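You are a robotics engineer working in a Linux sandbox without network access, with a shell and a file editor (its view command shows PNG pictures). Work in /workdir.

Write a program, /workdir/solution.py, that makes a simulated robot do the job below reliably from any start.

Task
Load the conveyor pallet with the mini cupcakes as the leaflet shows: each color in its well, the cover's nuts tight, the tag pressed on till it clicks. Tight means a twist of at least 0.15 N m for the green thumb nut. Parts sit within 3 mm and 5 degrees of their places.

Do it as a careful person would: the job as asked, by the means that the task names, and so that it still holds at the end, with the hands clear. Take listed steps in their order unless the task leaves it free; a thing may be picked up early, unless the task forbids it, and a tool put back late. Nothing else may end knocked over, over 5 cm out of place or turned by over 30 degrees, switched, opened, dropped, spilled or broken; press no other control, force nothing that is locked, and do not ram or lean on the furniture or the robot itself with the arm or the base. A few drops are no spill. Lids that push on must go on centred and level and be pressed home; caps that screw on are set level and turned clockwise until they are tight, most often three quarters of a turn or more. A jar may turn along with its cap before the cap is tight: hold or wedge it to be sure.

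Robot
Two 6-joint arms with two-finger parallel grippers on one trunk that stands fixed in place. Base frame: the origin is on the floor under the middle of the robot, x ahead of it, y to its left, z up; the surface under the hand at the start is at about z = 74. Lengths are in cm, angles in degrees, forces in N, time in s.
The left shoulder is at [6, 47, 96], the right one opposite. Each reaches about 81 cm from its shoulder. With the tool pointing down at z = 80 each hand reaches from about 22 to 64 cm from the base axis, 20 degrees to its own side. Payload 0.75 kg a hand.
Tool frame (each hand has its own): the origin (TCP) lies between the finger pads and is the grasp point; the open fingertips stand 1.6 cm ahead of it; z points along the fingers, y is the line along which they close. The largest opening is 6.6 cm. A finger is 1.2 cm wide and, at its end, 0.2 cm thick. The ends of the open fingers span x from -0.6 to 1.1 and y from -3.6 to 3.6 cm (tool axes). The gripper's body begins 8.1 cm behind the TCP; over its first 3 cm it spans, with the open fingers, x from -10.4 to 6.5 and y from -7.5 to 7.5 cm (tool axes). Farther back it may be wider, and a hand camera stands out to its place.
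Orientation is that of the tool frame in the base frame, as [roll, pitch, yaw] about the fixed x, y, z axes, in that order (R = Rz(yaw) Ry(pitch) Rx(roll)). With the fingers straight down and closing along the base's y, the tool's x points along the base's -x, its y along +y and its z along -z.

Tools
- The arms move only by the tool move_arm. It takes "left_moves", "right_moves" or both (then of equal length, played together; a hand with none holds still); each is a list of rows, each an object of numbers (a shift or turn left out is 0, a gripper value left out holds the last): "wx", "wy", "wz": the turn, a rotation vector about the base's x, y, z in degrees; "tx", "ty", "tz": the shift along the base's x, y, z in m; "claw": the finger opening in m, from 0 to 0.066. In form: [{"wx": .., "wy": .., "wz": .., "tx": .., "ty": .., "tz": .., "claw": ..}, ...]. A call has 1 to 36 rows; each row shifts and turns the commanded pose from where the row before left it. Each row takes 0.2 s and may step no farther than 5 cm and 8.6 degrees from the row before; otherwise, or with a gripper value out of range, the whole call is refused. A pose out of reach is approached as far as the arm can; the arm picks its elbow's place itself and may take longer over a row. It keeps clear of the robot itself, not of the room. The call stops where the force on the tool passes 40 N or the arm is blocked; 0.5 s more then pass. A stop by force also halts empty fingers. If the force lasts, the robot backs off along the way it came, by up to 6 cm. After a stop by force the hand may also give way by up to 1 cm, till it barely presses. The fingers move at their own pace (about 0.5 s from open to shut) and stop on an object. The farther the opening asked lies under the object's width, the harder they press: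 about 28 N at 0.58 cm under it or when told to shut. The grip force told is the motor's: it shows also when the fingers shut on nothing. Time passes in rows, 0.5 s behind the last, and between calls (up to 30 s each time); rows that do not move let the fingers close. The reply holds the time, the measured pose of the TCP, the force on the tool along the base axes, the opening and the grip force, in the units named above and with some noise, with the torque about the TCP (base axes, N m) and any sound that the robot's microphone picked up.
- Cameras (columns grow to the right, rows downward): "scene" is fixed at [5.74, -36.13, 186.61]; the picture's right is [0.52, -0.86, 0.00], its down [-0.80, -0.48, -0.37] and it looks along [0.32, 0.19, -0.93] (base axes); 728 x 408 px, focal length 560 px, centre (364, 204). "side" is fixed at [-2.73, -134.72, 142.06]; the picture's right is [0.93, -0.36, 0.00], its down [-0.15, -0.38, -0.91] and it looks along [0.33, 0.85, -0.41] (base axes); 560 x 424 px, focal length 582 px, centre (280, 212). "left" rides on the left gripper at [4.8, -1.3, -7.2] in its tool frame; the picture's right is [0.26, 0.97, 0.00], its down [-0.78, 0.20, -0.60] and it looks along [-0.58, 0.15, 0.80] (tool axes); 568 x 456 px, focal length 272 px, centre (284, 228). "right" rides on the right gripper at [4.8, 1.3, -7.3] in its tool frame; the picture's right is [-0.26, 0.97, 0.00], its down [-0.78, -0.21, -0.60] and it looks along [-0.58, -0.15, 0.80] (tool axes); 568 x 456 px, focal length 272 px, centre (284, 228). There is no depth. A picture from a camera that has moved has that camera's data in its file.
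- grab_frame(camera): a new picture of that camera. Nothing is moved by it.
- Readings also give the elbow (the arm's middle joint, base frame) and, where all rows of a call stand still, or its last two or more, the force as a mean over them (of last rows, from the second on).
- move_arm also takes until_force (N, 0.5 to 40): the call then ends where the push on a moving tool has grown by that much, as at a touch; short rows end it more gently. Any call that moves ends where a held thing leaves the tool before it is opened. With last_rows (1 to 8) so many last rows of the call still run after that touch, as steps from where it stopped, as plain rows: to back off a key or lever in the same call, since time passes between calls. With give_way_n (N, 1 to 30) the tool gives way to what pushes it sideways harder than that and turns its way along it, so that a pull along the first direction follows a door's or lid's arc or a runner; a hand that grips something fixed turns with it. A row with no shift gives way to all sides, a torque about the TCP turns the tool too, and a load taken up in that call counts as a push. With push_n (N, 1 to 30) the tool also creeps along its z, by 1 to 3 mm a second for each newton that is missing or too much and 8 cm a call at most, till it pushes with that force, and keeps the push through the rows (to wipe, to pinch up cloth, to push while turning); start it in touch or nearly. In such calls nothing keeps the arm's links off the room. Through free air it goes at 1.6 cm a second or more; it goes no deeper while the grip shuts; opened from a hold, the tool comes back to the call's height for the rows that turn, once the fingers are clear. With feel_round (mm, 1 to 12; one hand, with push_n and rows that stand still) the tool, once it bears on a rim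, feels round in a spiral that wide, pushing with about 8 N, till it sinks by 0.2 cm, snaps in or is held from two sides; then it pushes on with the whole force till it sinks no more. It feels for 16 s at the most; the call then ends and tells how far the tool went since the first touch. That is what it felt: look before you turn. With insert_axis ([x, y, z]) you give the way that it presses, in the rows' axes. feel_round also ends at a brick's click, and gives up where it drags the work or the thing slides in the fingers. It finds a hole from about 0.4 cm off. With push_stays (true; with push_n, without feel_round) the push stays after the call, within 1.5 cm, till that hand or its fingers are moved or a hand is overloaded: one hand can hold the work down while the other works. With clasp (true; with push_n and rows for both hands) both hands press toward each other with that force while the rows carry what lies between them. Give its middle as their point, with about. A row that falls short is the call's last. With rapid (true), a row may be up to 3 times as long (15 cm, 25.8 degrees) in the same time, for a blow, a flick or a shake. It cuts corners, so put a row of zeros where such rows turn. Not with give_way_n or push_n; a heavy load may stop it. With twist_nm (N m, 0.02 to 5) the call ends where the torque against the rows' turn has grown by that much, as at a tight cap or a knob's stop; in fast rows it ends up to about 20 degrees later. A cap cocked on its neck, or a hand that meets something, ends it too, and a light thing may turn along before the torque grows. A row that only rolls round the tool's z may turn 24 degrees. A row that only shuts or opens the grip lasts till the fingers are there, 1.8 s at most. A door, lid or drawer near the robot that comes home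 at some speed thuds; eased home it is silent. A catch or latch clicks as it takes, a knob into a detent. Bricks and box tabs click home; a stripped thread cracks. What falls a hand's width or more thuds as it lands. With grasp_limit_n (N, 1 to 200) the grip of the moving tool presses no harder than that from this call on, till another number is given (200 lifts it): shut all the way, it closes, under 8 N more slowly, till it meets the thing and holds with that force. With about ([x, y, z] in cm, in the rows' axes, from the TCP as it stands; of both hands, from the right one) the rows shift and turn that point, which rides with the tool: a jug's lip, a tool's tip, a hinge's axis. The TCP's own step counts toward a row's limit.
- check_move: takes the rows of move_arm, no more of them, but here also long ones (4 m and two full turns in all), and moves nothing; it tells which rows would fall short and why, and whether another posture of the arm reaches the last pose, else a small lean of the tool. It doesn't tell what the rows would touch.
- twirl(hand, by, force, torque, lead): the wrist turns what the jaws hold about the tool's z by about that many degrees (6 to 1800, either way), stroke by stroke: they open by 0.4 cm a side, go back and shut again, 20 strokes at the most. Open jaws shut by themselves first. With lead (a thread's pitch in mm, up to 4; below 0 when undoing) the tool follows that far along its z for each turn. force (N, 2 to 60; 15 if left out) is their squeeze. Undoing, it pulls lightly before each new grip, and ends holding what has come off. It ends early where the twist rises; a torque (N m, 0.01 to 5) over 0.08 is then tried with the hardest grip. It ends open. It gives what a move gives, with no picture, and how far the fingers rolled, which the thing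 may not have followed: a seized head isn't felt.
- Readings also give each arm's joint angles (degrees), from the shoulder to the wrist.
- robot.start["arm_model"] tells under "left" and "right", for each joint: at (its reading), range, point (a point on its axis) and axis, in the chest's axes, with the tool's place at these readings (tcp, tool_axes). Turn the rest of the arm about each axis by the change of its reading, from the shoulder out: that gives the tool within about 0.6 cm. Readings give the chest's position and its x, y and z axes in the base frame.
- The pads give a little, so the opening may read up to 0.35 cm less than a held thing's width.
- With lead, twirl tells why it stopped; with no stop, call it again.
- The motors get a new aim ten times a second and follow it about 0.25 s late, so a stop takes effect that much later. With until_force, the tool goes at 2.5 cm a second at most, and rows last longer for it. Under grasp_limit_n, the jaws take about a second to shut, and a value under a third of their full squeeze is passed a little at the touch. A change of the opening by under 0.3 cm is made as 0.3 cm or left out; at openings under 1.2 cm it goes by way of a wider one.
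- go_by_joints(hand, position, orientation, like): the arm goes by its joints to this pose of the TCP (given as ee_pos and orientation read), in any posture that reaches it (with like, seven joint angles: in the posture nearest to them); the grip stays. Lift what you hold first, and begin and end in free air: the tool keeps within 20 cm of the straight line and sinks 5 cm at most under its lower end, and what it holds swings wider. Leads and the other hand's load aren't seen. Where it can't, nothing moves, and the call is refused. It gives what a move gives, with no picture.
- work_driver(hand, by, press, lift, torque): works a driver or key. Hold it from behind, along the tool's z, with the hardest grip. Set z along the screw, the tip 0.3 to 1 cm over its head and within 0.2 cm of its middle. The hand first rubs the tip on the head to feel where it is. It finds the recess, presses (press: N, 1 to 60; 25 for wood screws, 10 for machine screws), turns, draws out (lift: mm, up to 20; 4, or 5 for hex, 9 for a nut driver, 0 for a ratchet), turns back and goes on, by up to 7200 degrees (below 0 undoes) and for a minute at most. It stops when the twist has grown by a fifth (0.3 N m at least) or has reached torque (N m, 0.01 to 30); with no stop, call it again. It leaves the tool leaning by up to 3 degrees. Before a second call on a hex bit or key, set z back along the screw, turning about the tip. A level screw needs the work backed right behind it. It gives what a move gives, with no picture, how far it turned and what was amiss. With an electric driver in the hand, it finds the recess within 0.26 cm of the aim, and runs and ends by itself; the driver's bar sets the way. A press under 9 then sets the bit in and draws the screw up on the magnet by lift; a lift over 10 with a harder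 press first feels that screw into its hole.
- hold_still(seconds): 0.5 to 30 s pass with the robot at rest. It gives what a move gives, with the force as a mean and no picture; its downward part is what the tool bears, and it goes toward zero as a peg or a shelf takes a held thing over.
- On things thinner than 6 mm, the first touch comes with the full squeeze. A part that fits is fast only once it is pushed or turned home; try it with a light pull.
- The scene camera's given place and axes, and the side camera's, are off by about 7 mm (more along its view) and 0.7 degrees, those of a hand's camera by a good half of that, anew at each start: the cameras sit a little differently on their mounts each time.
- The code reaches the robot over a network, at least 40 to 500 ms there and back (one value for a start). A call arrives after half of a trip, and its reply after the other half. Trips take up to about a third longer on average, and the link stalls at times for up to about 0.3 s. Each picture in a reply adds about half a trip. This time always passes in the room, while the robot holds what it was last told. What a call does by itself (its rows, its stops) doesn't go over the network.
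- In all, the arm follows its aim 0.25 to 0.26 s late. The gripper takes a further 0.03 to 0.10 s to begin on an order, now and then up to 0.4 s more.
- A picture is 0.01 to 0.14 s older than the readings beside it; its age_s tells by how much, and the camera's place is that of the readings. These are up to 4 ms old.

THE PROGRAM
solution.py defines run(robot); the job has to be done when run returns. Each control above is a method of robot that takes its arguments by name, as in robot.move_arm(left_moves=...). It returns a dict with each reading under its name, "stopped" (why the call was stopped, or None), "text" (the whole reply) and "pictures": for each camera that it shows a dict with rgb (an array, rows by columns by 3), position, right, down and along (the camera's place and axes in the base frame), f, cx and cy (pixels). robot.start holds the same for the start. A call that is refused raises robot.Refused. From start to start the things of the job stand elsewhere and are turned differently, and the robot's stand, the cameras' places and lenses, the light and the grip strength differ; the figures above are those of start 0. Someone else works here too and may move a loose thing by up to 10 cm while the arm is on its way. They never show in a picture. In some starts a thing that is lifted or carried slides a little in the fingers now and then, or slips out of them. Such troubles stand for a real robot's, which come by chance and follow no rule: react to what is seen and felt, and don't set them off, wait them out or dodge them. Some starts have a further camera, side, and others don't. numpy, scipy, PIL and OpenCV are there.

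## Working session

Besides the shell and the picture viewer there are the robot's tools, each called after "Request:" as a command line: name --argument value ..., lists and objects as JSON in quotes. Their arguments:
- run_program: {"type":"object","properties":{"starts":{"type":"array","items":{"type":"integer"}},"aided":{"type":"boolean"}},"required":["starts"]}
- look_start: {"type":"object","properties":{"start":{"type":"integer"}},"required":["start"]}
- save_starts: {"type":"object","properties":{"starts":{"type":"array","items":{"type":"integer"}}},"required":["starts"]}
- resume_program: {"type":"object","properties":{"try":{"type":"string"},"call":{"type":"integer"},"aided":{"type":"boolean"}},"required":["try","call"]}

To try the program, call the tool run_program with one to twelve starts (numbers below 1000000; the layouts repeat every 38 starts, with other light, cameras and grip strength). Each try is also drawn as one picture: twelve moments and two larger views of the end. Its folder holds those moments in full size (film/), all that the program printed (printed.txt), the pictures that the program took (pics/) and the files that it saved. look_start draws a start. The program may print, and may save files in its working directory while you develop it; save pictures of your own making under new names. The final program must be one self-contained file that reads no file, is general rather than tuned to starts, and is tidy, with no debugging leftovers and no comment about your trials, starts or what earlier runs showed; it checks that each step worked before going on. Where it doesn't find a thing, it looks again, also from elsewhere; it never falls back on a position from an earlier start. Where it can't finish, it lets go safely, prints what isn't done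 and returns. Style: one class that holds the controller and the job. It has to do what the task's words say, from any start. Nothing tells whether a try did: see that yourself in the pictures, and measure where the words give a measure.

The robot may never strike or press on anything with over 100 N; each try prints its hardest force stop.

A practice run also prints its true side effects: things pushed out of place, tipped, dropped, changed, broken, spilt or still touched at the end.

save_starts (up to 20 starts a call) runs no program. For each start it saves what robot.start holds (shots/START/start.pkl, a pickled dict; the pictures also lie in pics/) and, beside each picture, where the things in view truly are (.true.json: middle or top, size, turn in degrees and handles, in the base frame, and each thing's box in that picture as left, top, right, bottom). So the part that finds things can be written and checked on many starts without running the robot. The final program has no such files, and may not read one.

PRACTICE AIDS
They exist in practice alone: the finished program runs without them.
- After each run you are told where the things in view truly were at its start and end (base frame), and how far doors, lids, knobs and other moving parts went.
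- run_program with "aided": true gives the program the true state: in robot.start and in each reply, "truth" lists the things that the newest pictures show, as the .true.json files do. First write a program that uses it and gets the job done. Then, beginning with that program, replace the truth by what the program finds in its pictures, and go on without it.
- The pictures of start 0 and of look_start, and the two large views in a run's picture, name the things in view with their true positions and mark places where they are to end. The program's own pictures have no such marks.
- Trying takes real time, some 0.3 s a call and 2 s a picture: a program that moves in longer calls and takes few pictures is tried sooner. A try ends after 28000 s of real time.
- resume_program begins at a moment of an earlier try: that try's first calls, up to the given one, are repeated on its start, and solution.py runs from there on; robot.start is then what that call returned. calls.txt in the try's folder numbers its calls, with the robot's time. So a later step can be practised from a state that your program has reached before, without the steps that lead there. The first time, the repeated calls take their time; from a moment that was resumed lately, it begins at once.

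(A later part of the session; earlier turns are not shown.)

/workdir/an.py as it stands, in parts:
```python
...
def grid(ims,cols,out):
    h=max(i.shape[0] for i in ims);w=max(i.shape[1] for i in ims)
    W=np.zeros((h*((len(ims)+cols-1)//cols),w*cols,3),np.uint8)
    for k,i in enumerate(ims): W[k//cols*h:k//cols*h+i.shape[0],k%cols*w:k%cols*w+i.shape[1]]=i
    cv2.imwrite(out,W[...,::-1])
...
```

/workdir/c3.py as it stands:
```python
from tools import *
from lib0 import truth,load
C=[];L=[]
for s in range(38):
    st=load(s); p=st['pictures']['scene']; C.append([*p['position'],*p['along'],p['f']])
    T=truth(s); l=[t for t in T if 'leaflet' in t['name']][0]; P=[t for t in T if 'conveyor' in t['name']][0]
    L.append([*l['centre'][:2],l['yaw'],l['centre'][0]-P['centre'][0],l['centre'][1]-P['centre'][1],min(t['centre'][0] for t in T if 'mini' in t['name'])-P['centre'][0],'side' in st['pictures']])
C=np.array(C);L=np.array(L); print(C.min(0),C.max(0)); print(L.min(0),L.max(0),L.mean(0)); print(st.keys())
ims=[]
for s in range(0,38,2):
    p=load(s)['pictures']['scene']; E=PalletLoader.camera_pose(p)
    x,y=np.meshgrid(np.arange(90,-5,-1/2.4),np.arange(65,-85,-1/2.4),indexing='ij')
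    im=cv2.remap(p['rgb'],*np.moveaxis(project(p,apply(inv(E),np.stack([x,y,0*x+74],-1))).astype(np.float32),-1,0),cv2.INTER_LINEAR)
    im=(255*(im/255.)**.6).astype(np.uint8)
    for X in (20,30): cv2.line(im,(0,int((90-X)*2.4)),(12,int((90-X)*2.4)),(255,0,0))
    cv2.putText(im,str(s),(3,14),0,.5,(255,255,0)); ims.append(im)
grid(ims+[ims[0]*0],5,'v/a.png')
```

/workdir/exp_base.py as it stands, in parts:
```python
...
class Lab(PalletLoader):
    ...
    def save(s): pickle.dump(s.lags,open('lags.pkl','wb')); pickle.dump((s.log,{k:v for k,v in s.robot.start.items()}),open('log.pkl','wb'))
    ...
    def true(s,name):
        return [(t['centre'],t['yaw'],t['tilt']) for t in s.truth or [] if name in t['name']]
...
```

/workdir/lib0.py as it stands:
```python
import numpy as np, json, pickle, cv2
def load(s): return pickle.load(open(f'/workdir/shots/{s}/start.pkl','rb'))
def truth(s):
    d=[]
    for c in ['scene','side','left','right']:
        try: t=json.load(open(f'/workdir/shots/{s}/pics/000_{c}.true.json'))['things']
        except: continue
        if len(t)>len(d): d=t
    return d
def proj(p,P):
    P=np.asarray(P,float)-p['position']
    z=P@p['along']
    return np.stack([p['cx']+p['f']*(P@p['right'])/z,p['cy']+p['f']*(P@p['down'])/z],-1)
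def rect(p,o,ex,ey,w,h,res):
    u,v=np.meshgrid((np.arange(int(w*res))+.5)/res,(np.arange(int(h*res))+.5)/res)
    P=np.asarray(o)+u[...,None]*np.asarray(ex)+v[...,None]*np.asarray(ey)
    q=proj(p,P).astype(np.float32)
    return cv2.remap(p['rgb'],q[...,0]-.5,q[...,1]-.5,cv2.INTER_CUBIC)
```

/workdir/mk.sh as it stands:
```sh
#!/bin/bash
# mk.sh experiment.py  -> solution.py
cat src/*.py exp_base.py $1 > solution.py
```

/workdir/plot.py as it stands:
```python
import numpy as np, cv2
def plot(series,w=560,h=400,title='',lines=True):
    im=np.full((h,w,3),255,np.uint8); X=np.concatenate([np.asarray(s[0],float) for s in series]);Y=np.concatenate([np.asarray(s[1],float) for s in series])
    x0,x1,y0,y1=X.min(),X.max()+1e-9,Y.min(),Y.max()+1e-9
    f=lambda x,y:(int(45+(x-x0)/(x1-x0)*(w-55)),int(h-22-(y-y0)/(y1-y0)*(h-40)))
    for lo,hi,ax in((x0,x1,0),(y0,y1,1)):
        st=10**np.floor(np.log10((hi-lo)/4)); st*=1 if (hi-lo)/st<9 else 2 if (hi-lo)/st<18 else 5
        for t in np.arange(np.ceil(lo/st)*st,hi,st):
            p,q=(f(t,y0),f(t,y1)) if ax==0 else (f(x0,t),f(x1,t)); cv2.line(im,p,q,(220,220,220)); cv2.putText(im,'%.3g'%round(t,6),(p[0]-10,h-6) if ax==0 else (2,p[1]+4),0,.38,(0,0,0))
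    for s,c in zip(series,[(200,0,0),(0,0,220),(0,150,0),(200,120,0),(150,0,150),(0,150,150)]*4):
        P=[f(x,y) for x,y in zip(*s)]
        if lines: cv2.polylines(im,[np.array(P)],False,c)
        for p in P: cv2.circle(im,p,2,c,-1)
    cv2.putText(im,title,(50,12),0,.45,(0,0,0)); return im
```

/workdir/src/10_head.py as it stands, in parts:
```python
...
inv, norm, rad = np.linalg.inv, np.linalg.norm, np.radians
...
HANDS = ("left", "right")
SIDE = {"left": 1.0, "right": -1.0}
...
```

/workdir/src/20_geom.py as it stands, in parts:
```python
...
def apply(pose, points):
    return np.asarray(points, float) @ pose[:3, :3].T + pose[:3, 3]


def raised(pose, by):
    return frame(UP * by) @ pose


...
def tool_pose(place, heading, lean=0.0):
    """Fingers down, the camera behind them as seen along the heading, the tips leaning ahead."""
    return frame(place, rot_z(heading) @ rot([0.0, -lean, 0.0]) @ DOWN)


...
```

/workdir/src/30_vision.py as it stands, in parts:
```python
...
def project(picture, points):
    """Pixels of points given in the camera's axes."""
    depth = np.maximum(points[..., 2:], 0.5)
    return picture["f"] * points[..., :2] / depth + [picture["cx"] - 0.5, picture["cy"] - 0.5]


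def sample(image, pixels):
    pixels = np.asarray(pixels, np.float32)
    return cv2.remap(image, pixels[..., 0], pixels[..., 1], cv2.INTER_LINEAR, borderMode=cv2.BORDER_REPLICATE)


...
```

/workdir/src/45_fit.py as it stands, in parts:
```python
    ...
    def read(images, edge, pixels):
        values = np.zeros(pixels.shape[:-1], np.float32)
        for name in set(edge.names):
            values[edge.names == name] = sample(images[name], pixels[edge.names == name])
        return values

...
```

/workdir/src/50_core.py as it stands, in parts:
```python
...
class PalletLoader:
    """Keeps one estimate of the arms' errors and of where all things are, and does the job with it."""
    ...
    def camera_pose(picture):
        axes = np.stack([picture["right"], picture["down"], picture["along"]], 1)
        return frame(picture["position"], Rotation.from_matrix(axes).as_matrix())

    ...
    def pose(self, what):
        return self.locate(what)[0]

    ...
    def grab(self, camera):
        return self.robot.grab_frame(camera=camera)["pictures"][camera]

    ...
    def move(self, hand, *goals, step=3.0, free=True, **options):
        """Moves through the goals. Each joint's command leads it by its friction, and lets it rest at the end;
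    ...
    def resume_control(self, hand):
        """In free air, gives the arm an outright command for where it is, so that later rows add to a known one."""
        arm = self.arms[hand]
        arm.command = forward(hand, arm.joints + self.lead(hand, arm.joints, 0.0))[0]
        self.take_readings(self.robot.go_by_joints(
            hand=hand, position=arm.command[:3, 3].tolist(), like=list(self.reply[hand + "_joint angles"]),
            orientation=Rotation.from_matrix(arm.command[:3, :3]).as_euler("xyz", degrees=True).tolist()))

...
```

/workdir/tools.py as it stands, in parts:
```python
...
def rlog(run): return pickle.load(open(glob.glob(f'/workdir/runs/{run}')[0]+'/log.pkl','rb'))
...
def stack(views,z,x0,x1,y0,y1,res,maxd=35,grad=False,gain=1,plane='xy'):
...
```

View /workdir/v/a.png

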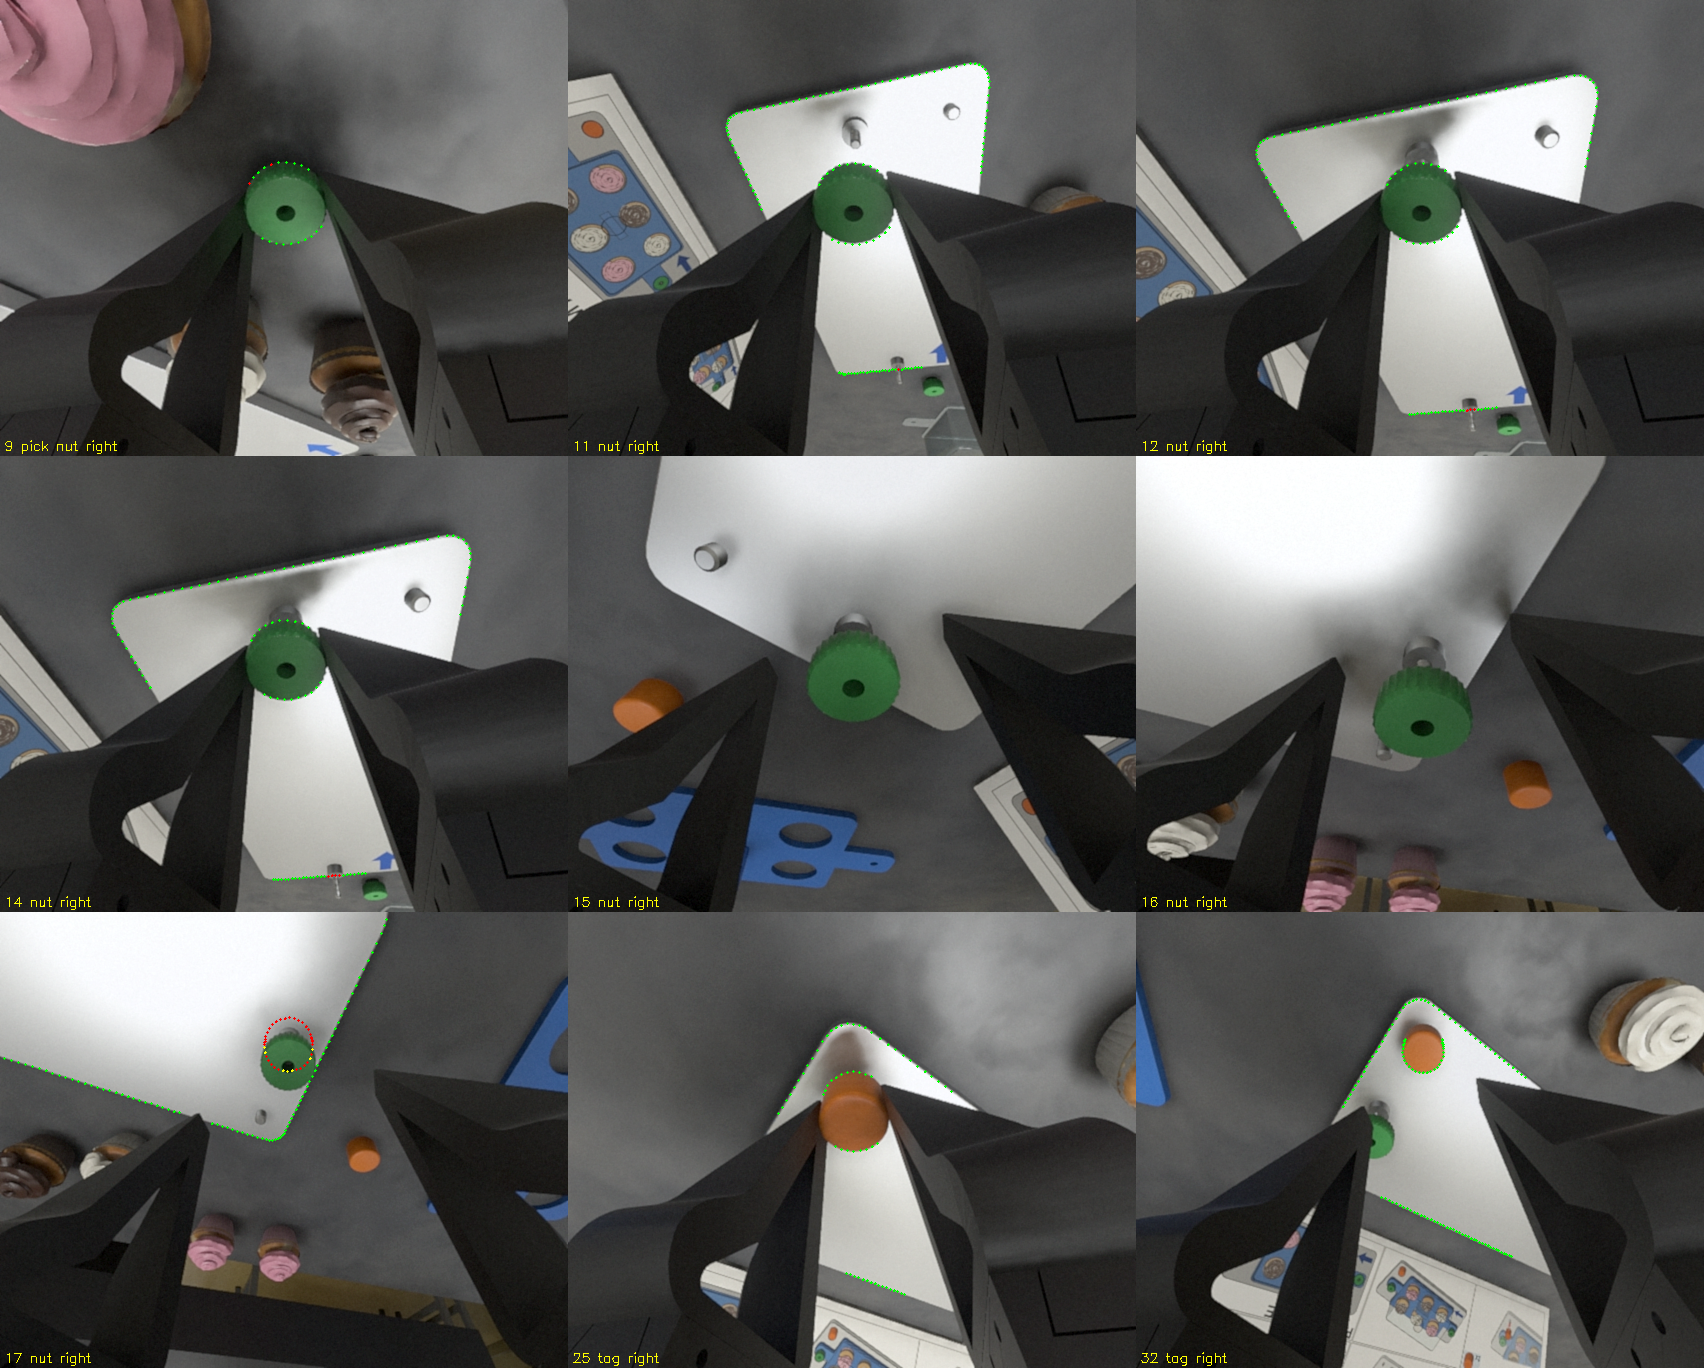

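```bash
cd /workdir; python - <<'E'
p='lib0.py'; t=open(p).read()
t=t.replace("        if len(t)>len(d): d=t\n","        d+=[a for a in t if not any(a['name']==b['name'] and a['centre']==b['centre'] for b in d)]\n"); open(p,'w').write(t)
p='c3.py'; t=open(p).read()
t=t.replace("l=[t for t in T if 'leaflet' in t['name']][0];","l=([t for t in T if 'leaflet' in t['name']]+[None])[0];").replace("    L.append","    if l is None: print('no leaflet',s,len(T)); continue\n    L.append"); open(p,'w').write(t)
E
python c3.py
```

```text
no leaflet 2 12
no leaflet 3 12
no leaflet 5 12
no leaflet 6 12
no leaflet 8 12
no leaflet 11 12
no leaflet 12 12
no leaflet 14 12
no leaflet 15 12
no leaflet 16 12
no leaflet 18 12
no leaflet 20 12
no leaflet 21 12
no leaflet 22 12
no leaflet 23 12
no leaflet 25 12
no leaflet 26 12
no leaflet 27 12
no leaflet 28 12
no leaflet 29 12
no leaflet 30 12
no leaflet 31 12
no leaflet 32 12
no leaflet 33 12
no leaflet 34 12
[-15.41 -49.41 184.26  -0.36  -0.25  -1.   437.6 ] [ 77.77  37.26 230.39   0.39   0.22  -0.91 560.5 ]
[  68.9  -23.9 -102.    21.9  -10.4  -24.1    1. ] [ 82.8  17.4 -83.   27.8  10.9 -18.7   1. ] [ 72.78  -6.98 -90.77  25.16   0.65 -21.44   1.  ]
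dict_keys(['stopped', 'text', 'clock', 'left_ee_pos', 'left_orientation', 'left_ft_force', 'left_moment', 'left_grip_width', 'left_grasp_force', 'left_joint angles', 'left_elbow', 'right_ee_pos', 'right_orientation', 'right_ft_force', 'right_moment', 'right_grip_width', 'right_grasp_force', 'right_joint angles', 'right_elbow', 'chest position', 'chest axes', 'pictures', 'arm_model'])
```

View /workdir/v/a.png

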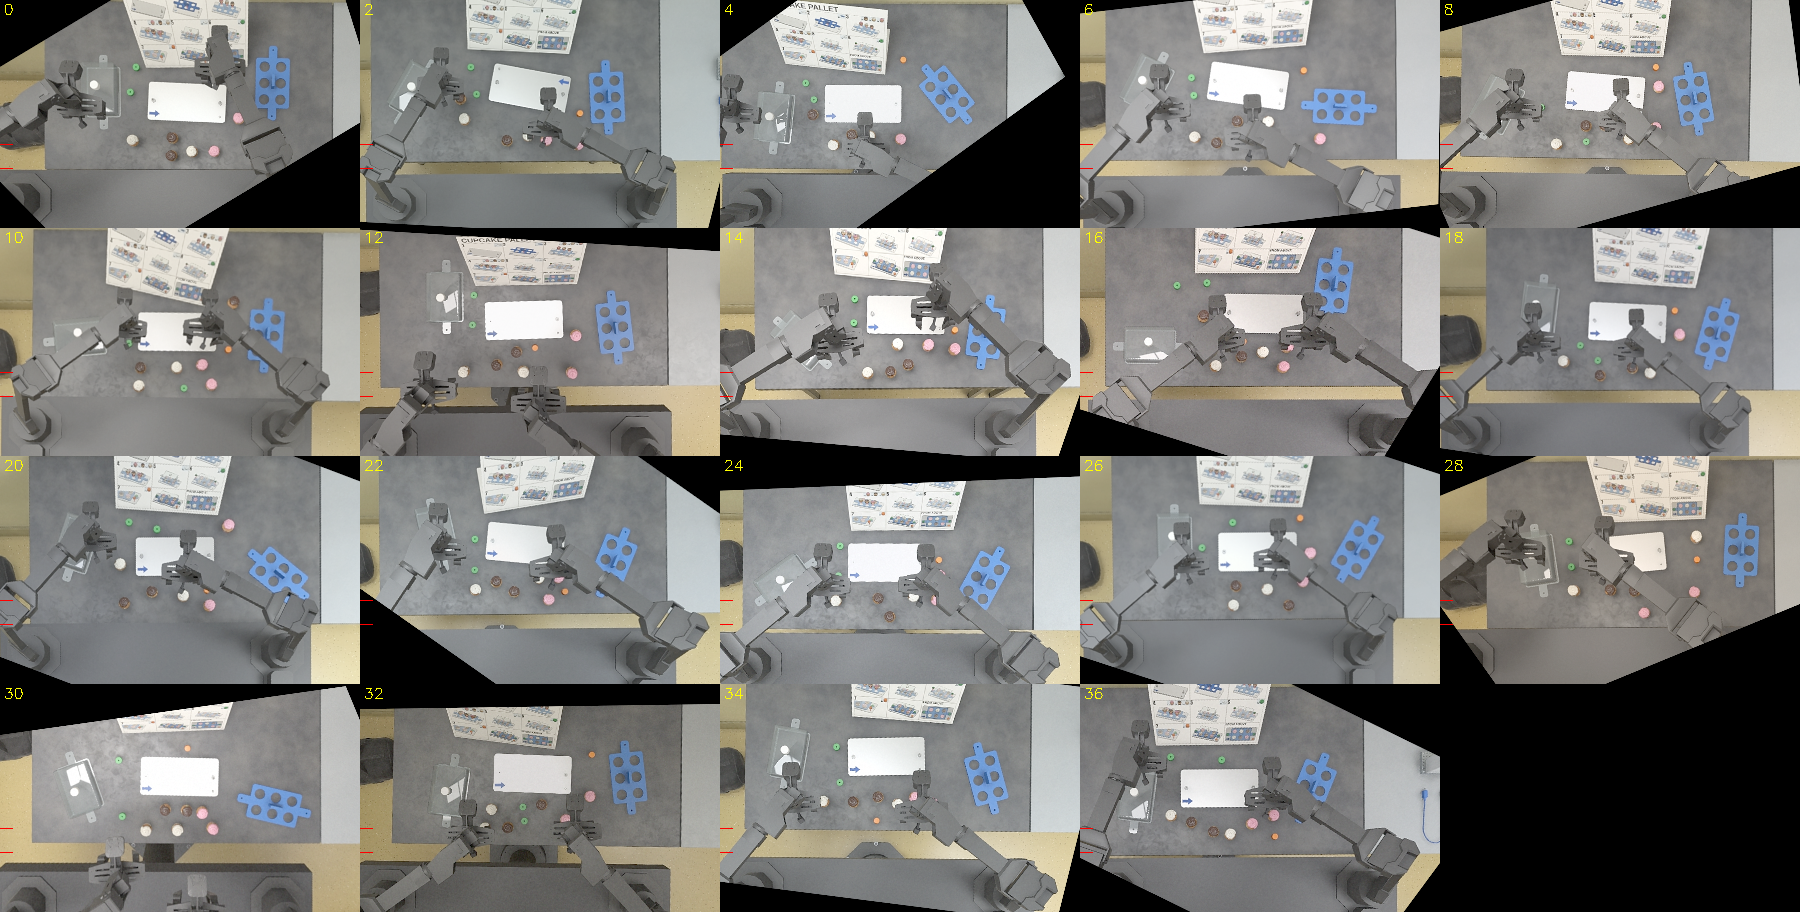

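```bash
cd /workdir; cat > e7.py <<'E'

def run(robot):
    s=Lab(robot)
    try:
        s.park={h:tool_pose([1,19.5*SIDE[h],100],rad(-100)*SIDE[h]) for h in HANDS}
        for h in HANDS: s.resume_control(h); s.move(h,raised(s.pose(h),3),tool_pose([30,30*SIDE[h],102],rad(-35)*SIDE[h]),s.park[h],step=4.5)
        for c in s.cameras: s.grab(c)
    finally: s.save()
E
./mk.sh e7.py
```

```text
(no output)
```

Request:
run_program --starts '[0,1,2,3,4,5,6,7,8,9,10,11]' --aided true

```text
start 0: the program ran to its end; ended at 12 s after 8 calls; force stops 0; side effects: none; picture: runs/015_start0/film.png
truly, at the start (base frame, cm): conveyor pallet middle [46.6, -13.2, 75.9], turned -92.0 degrees; nest plate middle [54.9, -48.5, 75.8], turned -1.0 degrees; pink mini cupcake middle [26.2, -24.6, 76.7], turned 78.0 degrees; white mini cupcake middle [30.4, 8.5, 76.7], turned -110.0 degrees; brown mini cupcake middle [31.6, -7.5, 76.7], turned 3.0 degrees; white mini cupcake middle [26.0, -15.6, 76.7], turned -24.0 degrees; brown mini cupcake middle [24.4, -7.2, 76.7], turned 57.0 degrees; pink mini cupcake middle [39.6, -34.6, 76.7], turned 11.0 degrees; clear cover middle [51.0, 21.6, 77.9], turned -180.0 degrees; green thumb nut middle [50.6, 10.1, 74.8], turned -112.0 degrees; green thumb nut middle [60.9, 7.7, 74.8], turned 64.0 degrees; orange tag middle [48.7, -33.9, 74.9], turned 44.0 degrees; cupcake pallet leaflet middle [71.0, -16.9, 87.3], turned -89.0 degrees
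truly, at the end (base frame, cm): conveyor pallet middle [46.6, -13.2, 75.9], turned -92.0 degrees; nest plate middle [54.9, -48.5, 75.8], turned -1.0 degrees; pink mini cupcake middle [26.2, -24.6, 76.7], turned 78.0 degrees; white mini cupcake middle [30.4, 8.5, 76.7], turned -110.0 degrees; brown mini cupcake middle [31.6, -7.5, 76.7], turned 3.0 degrees; white mini cupcake middle [26.0, -15.6, 76.7], turned -24.0 degrees; brown mini cupcake middle [24.4, -7.2, 76.7], turned 57.0 degrees; pink mini cupcake middle [39.6, -34.6, 76.7], turned 11.0 degrees; clear cover middle [51.0, 21.6, 77.9], turned -180.0 degrees; green thumb nut middle [50.6, 10.1, 74.8], turned -112.0 degrees; green thumb nut middle [60.9, 7.7, 74.8], turned 64.0 degrees; orange tag middle [48.7, -33.9, 74.9], turned 44.0 degrees

start 1: the program ran to its end; ended at 11 s after 8 calls; force stops 0; side effects: none; picture: runs/015_start1/film.png
truly, at the start (base frame, cm): conveyor pallet middle [41.5, -13.5, 75.9], turned -90.0 degrees; nest plate middle [37.1, -53.9, 75.8], turned 139.0 degrees; pink mini cupcake middle [43.8, -34.4, 76.7], turned 3.0 degrees; white mini cupcake middle [23.6, 5.9, 76.7], turned -92.0 degrees; brown mini cupcake middle [23.7, -12.4, 76.7], turned 24.0 degrees; white mini cupcake middle [20.5, -23.0, 76.7], turned -28.0 degrees; brown mini cupcake middle [26.2, -2.0, 76.7], turned -56.0 degrees; pink mini cupcake middle [26.9, -33.3, 76.7], turned 148.0 degrees; clear cover middle [34.2, 20.7, 77.9], turned 170.0 degrees; green thumb nut middle [31.8, 7.1, 74.8], turned -109.0 degrees; green thumb nut middle [19.6, -2.8, 74.8], turned -149.0 degrees; orange tag middle [53.2, -17.8, 74.9], turned -21.0 degrees; cupcake pallet leaflet middle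 [68.9, -6.8, 87.3], turned -90.0 degrees
truly, at the end (base frame, cm): conveyor pallet middle [41.5, -13.5, 75.9], turned -90.0 degrees; nest plate middle [37.1, -53.9, 75.8], turned 139.0 degrees; pink mini cupcake middle [43.8, -34.4, 76.7], turned 3.0 degrees; white mini cupcake middle [23.6, 5.9, 76.7], turned -92.0 degrees; brown mini cupcake middle [23.7, -12.4, 76.7], turned 24.0 degrees; white mini cupcake middle [20.5, -23.0, 76.7], turned -28.0 degrees; brown mini cupcake middle [26.2, -2.0, 76.7], turned -56.0 degrees; pink mini cupcake middle [26.9, -33.3, 76.7], turned 148.0 degrees; clear cover middle [34.2, 20.7, 77.9], turned 170.0 degrees; green thumb nut middle [31.8, 7.1, 74.8], turned -109.0 degrees; green thumb nut middle [19.6, -2.8, 74.8], turned -149.0 degrees; orange tag middle [53.2, -17.8, 74.9], turned -21.0 degrees

start 2: the program ran to its end; ended at 12 s after 8 calls; force stops 0; side effects: none; picture: runs/015_start2/film.png
truly, at the start (base frame, cm): conveyor pallet middle [53.8, -4.6, 75.9], turned 79.0 degrees; nest plate middle [50.2, -36.6, 75.8], turned -178.0 degrees; pink mini cupcake middle [32.2, -11.1, 76.7], turned 75.0 degrees; white mini cupcake middle [40.8, 22.3, 76.7], turned -37.0 degrees; brown mini cupcake middle [32.1, 4.9, 76.7], turned -4.0 degrees; white mini cupcake middle [34.1, -3.7, 76.7], turned 67.0 degrees; brown mini cupcake middle [49.3, 23.9, 76.7], turned -72.0 degrees; pink mini cupcake middle [30.3, -23.8, 76.7], turned 174.0 degrees; clear cover middle [52.7, 42.9, 77.9], turned 150.0 degrees; green thumb nut middle [62.7, 19.7, 74.8], turned -22.0 degrees; green thumb nut middle [51.5, 17.3, 74.8], turned 36.0 degrees; orange tag middle [43.4, -25.1, 74.9], turned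 -126.0 degrees
truly, at the end (base frame, cm): conveyor pallet middle [53.8, -4.6, 75.9], turned 79.0 degrees; nest plate middle [50.2, -36.6, 75.8], turned -178.0 degrees; pink mini cupcake middle [32.2, -11.1, 76.7], turned 75.0 degrees; white mini cupcake middle [40.8, 22.3, 76.7], turned -37.0 degrees; brown mini cupcake middle [32.1, 4.9, 76.7], turned -4.0 degrees; white mini cupcake middle [34.1, -3.7, 76.7], turned 67.0 degrees; brown mini cupcake middle [49.3, 23.9, 76.7], turned -72.0 degrees; pink mini cupcake middle [30.3, -23.8, 76.7], turned 174.0 degrees; clear cover middle [52.7, 42.9, 77.9], turned 150.0 degrees; green thumb nut middle [62.7, 19.7, 74.8], turned -22.0 degrees; green thumb nut middle [51.5, 17.3, 74.8], turned 36.0 degrees; orange tag middle [43.4, -25.1, 74.9], turned -126.0 degrees

start 3: the program ran to its end; ended at 13 s after 8 calls; force stops 0; side effects: none; picture: runs/015_start3/film.png
truly, at the start (base frame, cm): conveyor pallet middle [53.1, 1.0, 75.9], turned -86.0 degrees; nest plate middle [51.1, -39.9, 75.8], turned 2.0 degrees; pink mini cupcake middle [31.1, -7.8, 76.7], turned 57.0 degrees; white mini cupcake middle [29.4, 11.7, 76.7], turned -94.0 degrees; brown mini cupcake middle [34.8, 3.0, 76.7], turned 0.0 degrees; white mini cupcake middle [29.7, 21.0, 76.7], turned 90.0 degrees; brown mini cupcake middle [37.2, 10.4, 76.7], turned -27.0 degrees; pink mini cupcake middle [49.0, -26.6, 76.7], turned 93.0 degrees; clear cover middle [46.8, 42.5, 77.9], turned -108.0 degrees; green thumb nut middle [35.4, 22.2, 74.8], turned 122.0 degrees; green thumb nut middle [52.2, 22.6, 74.8], turned 93.0 degrees; orange tag middle [61.0, -20.7, 74.9], turned -154.0 degrees
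truly, at the end (base frame, cm): conveyor pallet middle [53.1, 1.0, 75.9], turned -86.0 degrees; nest plate middle [51.1, -39.9, 75.8], turned 2.0 degrees; pink mini cupcake middle [31.1, -7.8, 76.7], turned 57.0 degrees; white mini cupcake middle [29.4, 11.7, 76.7], turned -94.0 degrees; brown mini cupcake middle [34.8, 3.0, 76.7], turned 0.0 degrees; white mini cupcake middle [29.7, 21.0, 76.7], turned 90.0 degrees; brown mini cupcake middle [37.2, 10.4, 76.7], turned -27.0 degrees; pink mini cupcake middle [49.0, -26.6, 76.7], turned 93.0 degrees; clear cover middle [46.8, 42.5, 77.9], turned -108.0 degrees; green thumb nut middle [35.4, 22.2, 74.8], turned 122.0 degrees; green thumb nut middle [52.2, 22.6, 74.8], turned 93.0 degrees; orange tag middle [61.0, -20.7, 74.9], turned -154.0 degrees

start 4: the program ran to its end; ended at 12 s after 8 calls; force stops 0; side effects: none; picture: runs/015_start4/film.png
truly, at the start (base frame, cm): conveyor pallet middle [46.5, 6.5, 75.9], turned -90.0 degrees; nest plate middle [50.7, -28.5, 75.8], turned 39.0 degrees; pink mini cupcake middle [31.9, -9.1, 76.7], turned 172.0 degrees; white mini cupcake middle [29.2, 18.3, 76.7], turned 8.0 degrees; brown mini cupcake middle [33.6, 10.9, 76.7], turned 110.0 degrees; white mini cupcake middle [33.0, 3.4, 76.7], turned 59.0 degrees; brown mini cupcake middle [41.7, 27.1, 76.7], turned 124.0 degrees; pink mini cupcake middle [25.0, -0.1, 76.7], turned 155.0 degrees; clear cover middle [40.5, 43.0, 77.9], turned -6.0 degrees; green thumb nut middle [55.0, 30.4, 74.8], turned -115.0 degrees; green thumb nut middle [48.1, 27.0, 74.8], turned -92.0 degrees; orange tag middle [64.9, -10.1, 74.9], turned 2.0 degrees; cupcake pallet leaflet middle [70.6, 17.4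, 87.3], turned -96.0 degrees
truly, at the end (base frame, cm): conveyor pallet middle [46.5, 6.5, 75.9], turned -90.0 degrees; nest plate middle [50.7, -28.5, 75.8], turned 39.0 degrees; pink mini cupcake middle [31.9, -9.1, 76.7], turned 172.0 degrees; white mini cupcake middle [29.2, 18.3, 76.7], turned 8.0 degrees; brown mini cupcake middle [33.6, 10.9, 76.7], turned 110.0 degrees; white mini cupcake middle [33.0, 3.4, 76.7], turned 59.0 degrees; brown mini cupcake middle [41.7, 27.1, 76.7], turned 124.0 degrees; pink mini cupcake middle [25.0, -0.1, 76.7], turned 155.0 degrees; clear cover middle [40.5, 43.0, 77.9], turned -6.0 degrees; green thumb nut middle [55.0, 30.4, 74.8], turned -115.0 degrees; green thumb nut middle [48.1, 27.0, 74.8], turned -92.0 degrees; orange tag middle [64.9, -10.1, 74.9], turned 2.0 degrees

start 5: the program ran to its end; ended at 13 s after 8 calls; force stops 0; side effects: none; picture: runs/015_start5/film.png
truly, at the start (base frame, cm): conveyor pallet middle [50.0, -16.7, 75.9], turned -93.0 degrees; nest plate middle [48.2, -55.1, 75.8], turned 151.0 degrees; pink mini cupcake middle [33.7, -26.5, 76.7], turned -73.0 degrees; white mini cupcake middle [55.0, 6.1, 76.7], turned 94.0 degrees; brown mini cupcake middle [36.9, -11.1, 76.7], turned 7.0 degrees; white mini cupcake middle [34.4, 6.7, 76.7], turned 71.0 degrees; brown mini cupcake middle [24.3, 1.3, 76.7], turned 167.0 degrees; pink mini cupcake middle [25.2, -30.1, 76.7], turned 69.0 degrees; clear cover middle [38.7, 28.3, 77.9], turned 89.0 degrees; green thumb nut middle [30.8, -6.2, 74.8], turned 79.0 degrees; green thumb nut middle [43.0, 7.6, 74.8], turned -93.0 degrees; orange tag middle [48.5, -36.8, 74.9], turned -92.0 degrees
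truly, at the end (base frame, cm): conveyor pallet middle [50.0, -16.7, 75.9], turned -93.0 degrees; nest plate middle [48.2, -55.1, 75.8], turned 151.0 degrees; pink mini cupcake middle [33.7, -26.5, 76.7], turned -73.0 degrees; white mini cupcake middle [55.0, 6.1, 76.7], turned 94.0 degrees; brown mini cupcake middle [36.9, -11.1, 76.7], turned 7.0 degrees; white mini cupcake middle [34.4, 6.7, 76.7], turned 71.0 degrees; brown mini cupcake middle [24.3, 1.3, 76.7], turned 167.0 degrees; pink mini cupcake middle [25.2, -30.1, 76.7], turned 69.0 degrees; clear cover middle [38.7, 28.3, 77.9], turned 89.0 degrees; green thumb nut middle [30.8, -6.2, 74.8], turned 79.0 degrees; green thumb nut middle [43.0, 7.6, 74.8], turned -93.0 degrees; orange tag middle [48.5, -36.8, 74.9], turned -92.0 degrees

start 6: the program ran to its end; ended at 12 s after 8 calls; force stops 0; side effects: none; picture: runs/015_start6/film.png
truly, at the start (base frame, cm): conveyor pallet middle [54.4, -2.8, 75.9], turned -99.0 degrees; nest plate middle [45.6, -40.1, 75.8], turned -93.0 degrees; pink mini cupcake middle [29.9, -15.5, 76.7], turned 147.0 degrees; white mini cupcake middle [33.1, 18.7, 76.7], turned -108.0 degrees; brown mini cupcake middle [39.6, 1.5, 76.7], turned 7.0 degrees; white mini cupcake middle [39.4, -11.0, 76.7], turned 39.0 degrees; brown mini cupcake middle [30.9, 9.9, 76.7], turned 84.0 degrees; pink mini cupcake middle [32.4, -31.7, 76.7], turned 99.0 degrees; clear cover middle [54.9, 38.2, 77.9], turned -27.0 degrees; green thumb nut middle [57.7, 20.3, 74.8], turned 25.0 degrees; green thumb nut middle [50.5, 19.4, 74.8], turned -61.0 degrees; orange tag middle [60.4, -25.6, 74.9], turned -179.0 degrees
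truly, at the end (base frame, cm): conveyor pallet middle [54.4, -2.8, 75.9], turned -99.0 degrees; nest plate middle [45.6, -40.1, 75.8], turned -93.0 degrees; pink mini cupcake middle [29.9, -15.5, 76.7], turned 147.0 degrees; white mini cupcake middle [33.1, 18.7, 76.7], turned -108.0 degrees; brown mini cupcake middle [39.6, 1.5, 76.7], turned 7.0 degrees; white mini cupcake middle [39.4, -11.0, 76.7], turned 39.0 degrees; brown mini cupcake middle [30.9, 9.9, 76.7], turned 84.0 degrees; pink mini cupcake middle [32.4, -31.7, 76.7], turned 99.0 degrees; clear cover middle [54.9, 38.2, 77.9], turned -27.0 degrees; green thumb nut middle [57.7, 20.3, 74.8], turned 25.0 degrees; green thumb nut middle [50.5, 19.4, 74.8], turned -61.0 degrees; orange tag middle [60.4, -25.6, 74.9], turned -179.0 degrees

start 7: the program ran to its end; ended at 12 s after 8 calls; force stops 0; side effects: none; picture: runs/015_start7/film.png
truly, at the start (base frame, cm): conveyor pallet middle [42.3, -7.8, 75.9], turned -91.0 degrees; nest plate middle [41.0, -51.0, 75.8], turned -68.0 degrees; pink mini cupcake middle [23.6, -5.9, 76.7], turned 102.0 degrees; white mini cupcake middle [26.7, 4.7, 76.7], turned 28.0 degrees; brown mini cupcake middle [26.8, -21.9, 76.7], turned 79.0 degrees; white mini cupcake middle [25.2, -14.0, 76.7], turned -66.0 degrees; brown mini cupcake middle [36.5, 13.8, 76.7], turned 110.0 degrees; pink mini cupcake middle [41.8, -28.8, 76.7], turned 156.0 degrees; clear cover middle [43.3, 33.4, 77.9], turned 14.0 degrees; green thumb nut middle [43.2, 17.4, 74.8], turned -160.0 degrees; green thumb nut middle [53.9, 9.3, 74.8], turned -78.0 degrees; orange tag middle [55.1, -8.6, 74.9], turned 70.0 degrees; cupcake pallet leaflet middle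 [69.6, -11.7, 87.3], turned -87.0 degrees
truly, at the end (base frame, cm): conveyor pallet middle [42.3, -7.8, 75.9], turned -91.0 degrees; nest plate middle [41.0, -51.0, 75.8], turned -68.0 degrees; pink mini cupcake middle [23.6, -5.9, 76.7], turned 102.0 degrees; white mini cupcake middle [26.7, 4.7, 76.7], turned 28.0 degrees; brown mini cupcake middle [26.8, -21.9, 76.7], turned 79.0 degrees; white mini cupcake middle [25.2, -14.0, 76.7], turned -66.0 degrees; brown mini cupcake middle [36.5, 13.8, 76.7], turned 110.0 degrees; pink mini cupcake middle [41.8, -28.8, 76.7], turned 156.0 degrees; clear cover middle [43.3, 33.4, 77.9], turned 14.0 degrees; green thumb nut middle [43.2, 17.4, 74.8], turned -160.0 degrees; green thumb nut middle [53.9, 9.3, 74.8], turned -78.0 degrees; orange tag middle [55.1, -8.6, 74.9], turned 70.0 degrees

start 8: the program ran to its end; ended at 13 s after 8 calls; force stops 0; side effects: none; picture: runs/015_start8/film.png
truly, at the start (base frame, cm): conveyor pallet middle [51.0, -3.6, 75.9], turned -94.0 degrees; nest plate middle [49.4, -40.2, 75.8], turned 11.0 degrees; pink mini cupcake middle [53.5, -25.5, 76.7], turned -37.0 degrees; white mini cupcake middle [29.4, 15.7, 76.7], turned -109.0 degrees; brown mini cupcake middle [37.5, -3.7, 76.7], turned -18.0 degrees; white mini cupcake middle [31.9, -13.6, 76.7], turned -121.0 degrees; brown mini cupcake middle [37.1, 3.9, 76.7], turned -60.0 degrees; pink mini cupcake middle [36.9, -24.4, 76.7], turned 99.0 degrees; clear cover middle [45.2, 40.3, 77.9], turned 153.0 degrees; green thumb nut middle [44.7, 22.6, 74.8], turned 92.0 degrees; green thumb nut middle [30.8, 3.9, 74.8], turned 77.0 degrees; orange tag middle [62.0, -24.3, 74.9], turned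 96.0 degrees
truly, at the end (base frame, cm): conveyor pallet middle [51.0, -3.6, 75.9], turned -94.0 degrees; nest plate middle [49.4, -40.2, 75.8], turned 11.0 degrees; pink mini cupcake middle [53.5, -25.5, 76.7], turned -37.0 degrees; white mini cupcake middle [29.4, 15.7, 76.7], turned -109.0 degrees; brown mini cupcake middle [37.5, -3.7, 76.7], turned -18.0 degrees; white mini cupcake middle [31.9, -13.6, 76.7], turned -121.0 degrees; brown mini cupcake middle [37.1, 3.9, 76.7], turned -60.0 degrees; pink mini cupcake middle [36.9, -24.4, 76.7], turned 99.0 degrees; clear cover middle [45.2, 40.3, 77.9], turned 153.0 degrees; green thumb nut middle [44.7, 22.6, 74.8], turned 92.0 degrees; green thumb nut middle [30.8, 3.9, 74.8], turned 77.0 degrees; orange tag middle [62.0, -24.3, 74.9], turned 96.0 degrees

start 9: the program ran to its end; ended at 14 s after 8 calls; force stops 0; side effects: none; picture: runs/015_start9/film.png
truly, at the start (base frame, cm): conveyor pallet middle [49.7, -7.8, 75.9], turned -94.0 degrees; nest plate middle [48.0, -44.2, 75.8], turned 13.0 degrees; pink mini cupcake middle [27.1, -27.2, 76.7], turned 177.0 degrees; white mini cupcake middle [30.8, 12.9, 76.7], turned -68.0 degrees; brown mini cupcake middle [33.2, -4.8, 76.7], turned -1.0 degrees; white mini cupcake middle [35.5, -11.6, 76.7], turned 24.0 degrees; brown mini cupcake middle [28.5, 2.6, 76.7], turned -38.0 degrees; pink mini cupcake middle [26.8, -20.1, 76.7], turned -85.0 degrees; clear cover middle [39.0, 33.7, 77.9], turned 157.0 degrees; green thumb nut middle [28.2, -13.9, 74.8], turned -113.0 degrees; green thumb nut middle [47.2, 14.5, 74.8], turned -149.0 degrees; orange tag middle [41.5, -30.1, 74.9], turned 151.0 degrees; cupcake pallet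 leaflet middle [73.3, -8.1, 87.3], turned -97.0 degrees
truly, at the end (base frame, cm): conveyor pallet middle [49.7, -7.8, 75.9], turned -94.0 degrees; nest plate middle [48.0, -44.2, 75.8], turned 13.0 degrees; pink mini cupcake middle [27.1, -27.2, 76.7], turned 177.0 degrees; white mini cupcake middle [30.8, 12.9, 76.7], turned -68.0 degrees; brown mini cupcake middle [33.2, -4.8, 76.7], turned -1.0 degrees; white mini cupcake middle [35.5, -11.6, 76.7], turned 24.0 degrees; brown mini cupcake middle [28.5, 2.6, 76.7], turned -38.0 degrees; pink mini cupcake middle [26.8, -20.1, 76.7], turned -85.0 degrees; clear cover middle [39.0, 33.7, 77.9], turned 157.0 degrees; green thumb nut middle [28.2, -13.9, 74.8], turned -113.0 degrees; green thumb nut middle [47.2, 14.5, 74.8], turned -149.0 degrees; orange tag middle [41.5, -30.1, 74.9], turned 151.0 degrees

start 10: the program ran to its end; ended at 12 s after 8 calls; force stops 0; side effects: none; picture: runs/015_start10/film.png
truly, at the start (base frame, cm): conveyor pallet middle [46.5, -8.5, 75.9], turned -90.0 degrees; nest plate middle [45.6, -45.4, 75.8], turned 177.0 degrees; pink mini cupcake middle [32.5, -18.5, 76.7], turned 85.0 degrees; white mini cupcake middle [23.5, 7.1, 76.7], turned -101.0 degrees; brown mini cupcake middle [58.1, -31.2, 76.7], turned -133.0 degrees; white mini cupcake middle [31.2, -8.3, 76.7], turned -30.0 degrees; brown mini cupcake middle [31.1, 6.5, 76.7], turned -50.0 degrees; pink mini cupcake middle [24.4, -22.5, 76.7], turned -27.0 degrees; clear cover middle [43.3, 31.3, 77.9], turned 96.0 degrees; green thumb nut middle [23.2, -11.4, 74.8], turned 92.0 degrees; green thumb nut middle [41.4, 11.3, 74.8], turned -37.0 degrees; orange tag middle [39.3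, -29.6, 74.9], turned 121.0 degrees; cupcake pallet leaflet middle [71.4, -1.6, 87.3], turned -102.0 degrees
truly, at the end (base frame, cm): conveyor pallet middle [46.5, -8.5, 75.9], turned -90.0 degrees; nest plate middle [45.6, -45.4, 75.8], turned 177.0 degrees; pink mini cupcake middle [32.5, -18.5, 76.7], turned 85.0 degrees; white mini cupcake middle [23.5, 7.1, 76.7], turned -101.0 degrees; brown mini cupcake middle [58.1, -31.2, 76.7], turned -133.0 degrees; white mini cupcake middle [31.2, -8.3, 76.7], turned -30.0 degrees; brown mini cupcake middle [31.1, 6.5, 76.7], turned -50.0 degrees; pink mini cupcake middle [24.4, -22.5, 76.7], turned -27.0 degrees; clear cover middle [43.3, 31.3, 77.9], turned 96.0 degrees; green thumb nut middle [23.2, -11.4, 74.8], turned 92.0 degrees; green thumb nut middle [41.4, 11.3, 74.8], turned -37.0 degrees; orange tag middle [39.3, -29.6, 74.9], turned 121.0 degrees

start 11: the program ran to its end; ended at 14 s after 8 calls; force stops 0; side effects: none; picture: runs/015_start11/film.png
truly, at the start (base frame, cm): conveyor pallet middle [50.1, 3.7, 75.9], turned -88.0 degrees; nest plate middle [39.0, -39.1, 75.8], turned 40.0 degrees; pink mini cupcake middle [41.9, -17.7, 76.7], turned 99.0 degrees; white mini cupcake middle [29.2, 20.8, 76.7], turned -57.0 degrees; brown mini cupcake middle [37.3, 3.3, 76.7], turned -7.0 degrees; white mini cupcake middle [35.5, -6.3, 76.7], turned 65.0 degrees; brown mini cupcake middle [25.0, 2.7, 76.7], turned 153.0 degrees; pink mini cupcake middle [28.5, -14.5, 76.7], turned 152.0 degrees; clear cover middle [54.3, 42.5, 77.9], turned -22.0 degrees; green thumb nut middle [36.1, 15.5, 74.8], turned 86.0 degrees; green thumb nut middle [46.6, 25.6, 74.8],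 turned -1.0 degrees; orange tag middle [48.3, -20.3, 74.9], turned -127.0 degrees
truly, at the end (base frame, cm): conveyor pallet middle [50.1, 3.7, 75.9], turned -88.0 degrees; nest plate middle [39.0, -39.1, 75.8], turned 40.0 degrees; pink mini cupcake middle [41.9, -17.7, 76.7], turned 99.0 degrees; white mini cupcake middle [29.2, 20.8, 76.7], turned -57.0 degrees; brown mini cupcake middle [37.3, 3.3, 76.7], turned -7.0 degrees; white mini cupcake middle [35.5, -6.3, 76.7], turned 65.0 degrees; brown mini cupcake middle [25.0, 2.7, 76.7], turned 153.0 degrees; pink mini cupcake middle [28.5, -14.5, 76.7], turned 152.0 degrees; clear cover middle [54.3, 42.5, 77.9], turned -22.0 degrees; green thumb nut middle [36.1, 15.5, 74.8], turned 86.0 degrees; green thumb nut middle [46.6, 25.6, 74.8], turned -1.0 degrees; orange tag middle [48.3, -20.3, 74.9], turned -127.0 degrees
```

```bash
cd /workdir; cat > c4.py <<'E'
from tools import *
from lib0 import truth,load
import json
ims=[]
for s in range(12):
    log,st=rlog(f'015_start{s}'); p=[e for e in log if e['cam']=='scene'][0]['pic']
    ims.append(cv2.resize(p['rgb'],(546,306),interpolation=cv2.INTER_AREA))
grid(ims,3,'v/a.png')
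D={}
for s in range(38):
    p=load(s)['pictures']['scene']; E=PalletLoader.camera_pose(p); rgb=p['rgb'].astype(float)
    x,y=np.meshgrid(np.arange(30,62,.5),np.arange(-50,35,.5))
    tab=np.median(sample(p['rgb'],project(p,apply(inv(E),np.stack([x,y,0*x+74],-1)))).reshape(-1,3),0)
    D.setdefault('table',[]).append(tab)
    for t in json.load(open(f'shots/{s}/pics/000_scene.true.json'))['things']:
        if any(k in t['name'] for k in('mini','nut','tag')):
            l,u,r,b=t['box']; cx,cy=(l+r)/2,(u+b)/2; w=(r-l)*.22
            c=np.median(rgb[int(cy-w):int(cy+w+1),int(cx-w):int(cx+w+1)].reshape(-1,3),0)/tab
            D.setdefault(t['name'],[]).append([c.mean(),(c[0]-c[1])/c.mean(),(c[1]-c[2])/c.mean()])
for k,v in D.items(): print(k,len(v)); print(np.percentile(v,[0,10,25,50,75,90,100],axis=0).T)
E
python c4.py
```

```text
Traceback (most recent call last):
  File "/workdir/c4.py", line 17, in <module>
    l,u,r,b=t['box']; cx,cy=(l+r)/2,(u+b)/2; w=(r-l)*.22
            ~^^^^^^^
KeyError: 'box'
```

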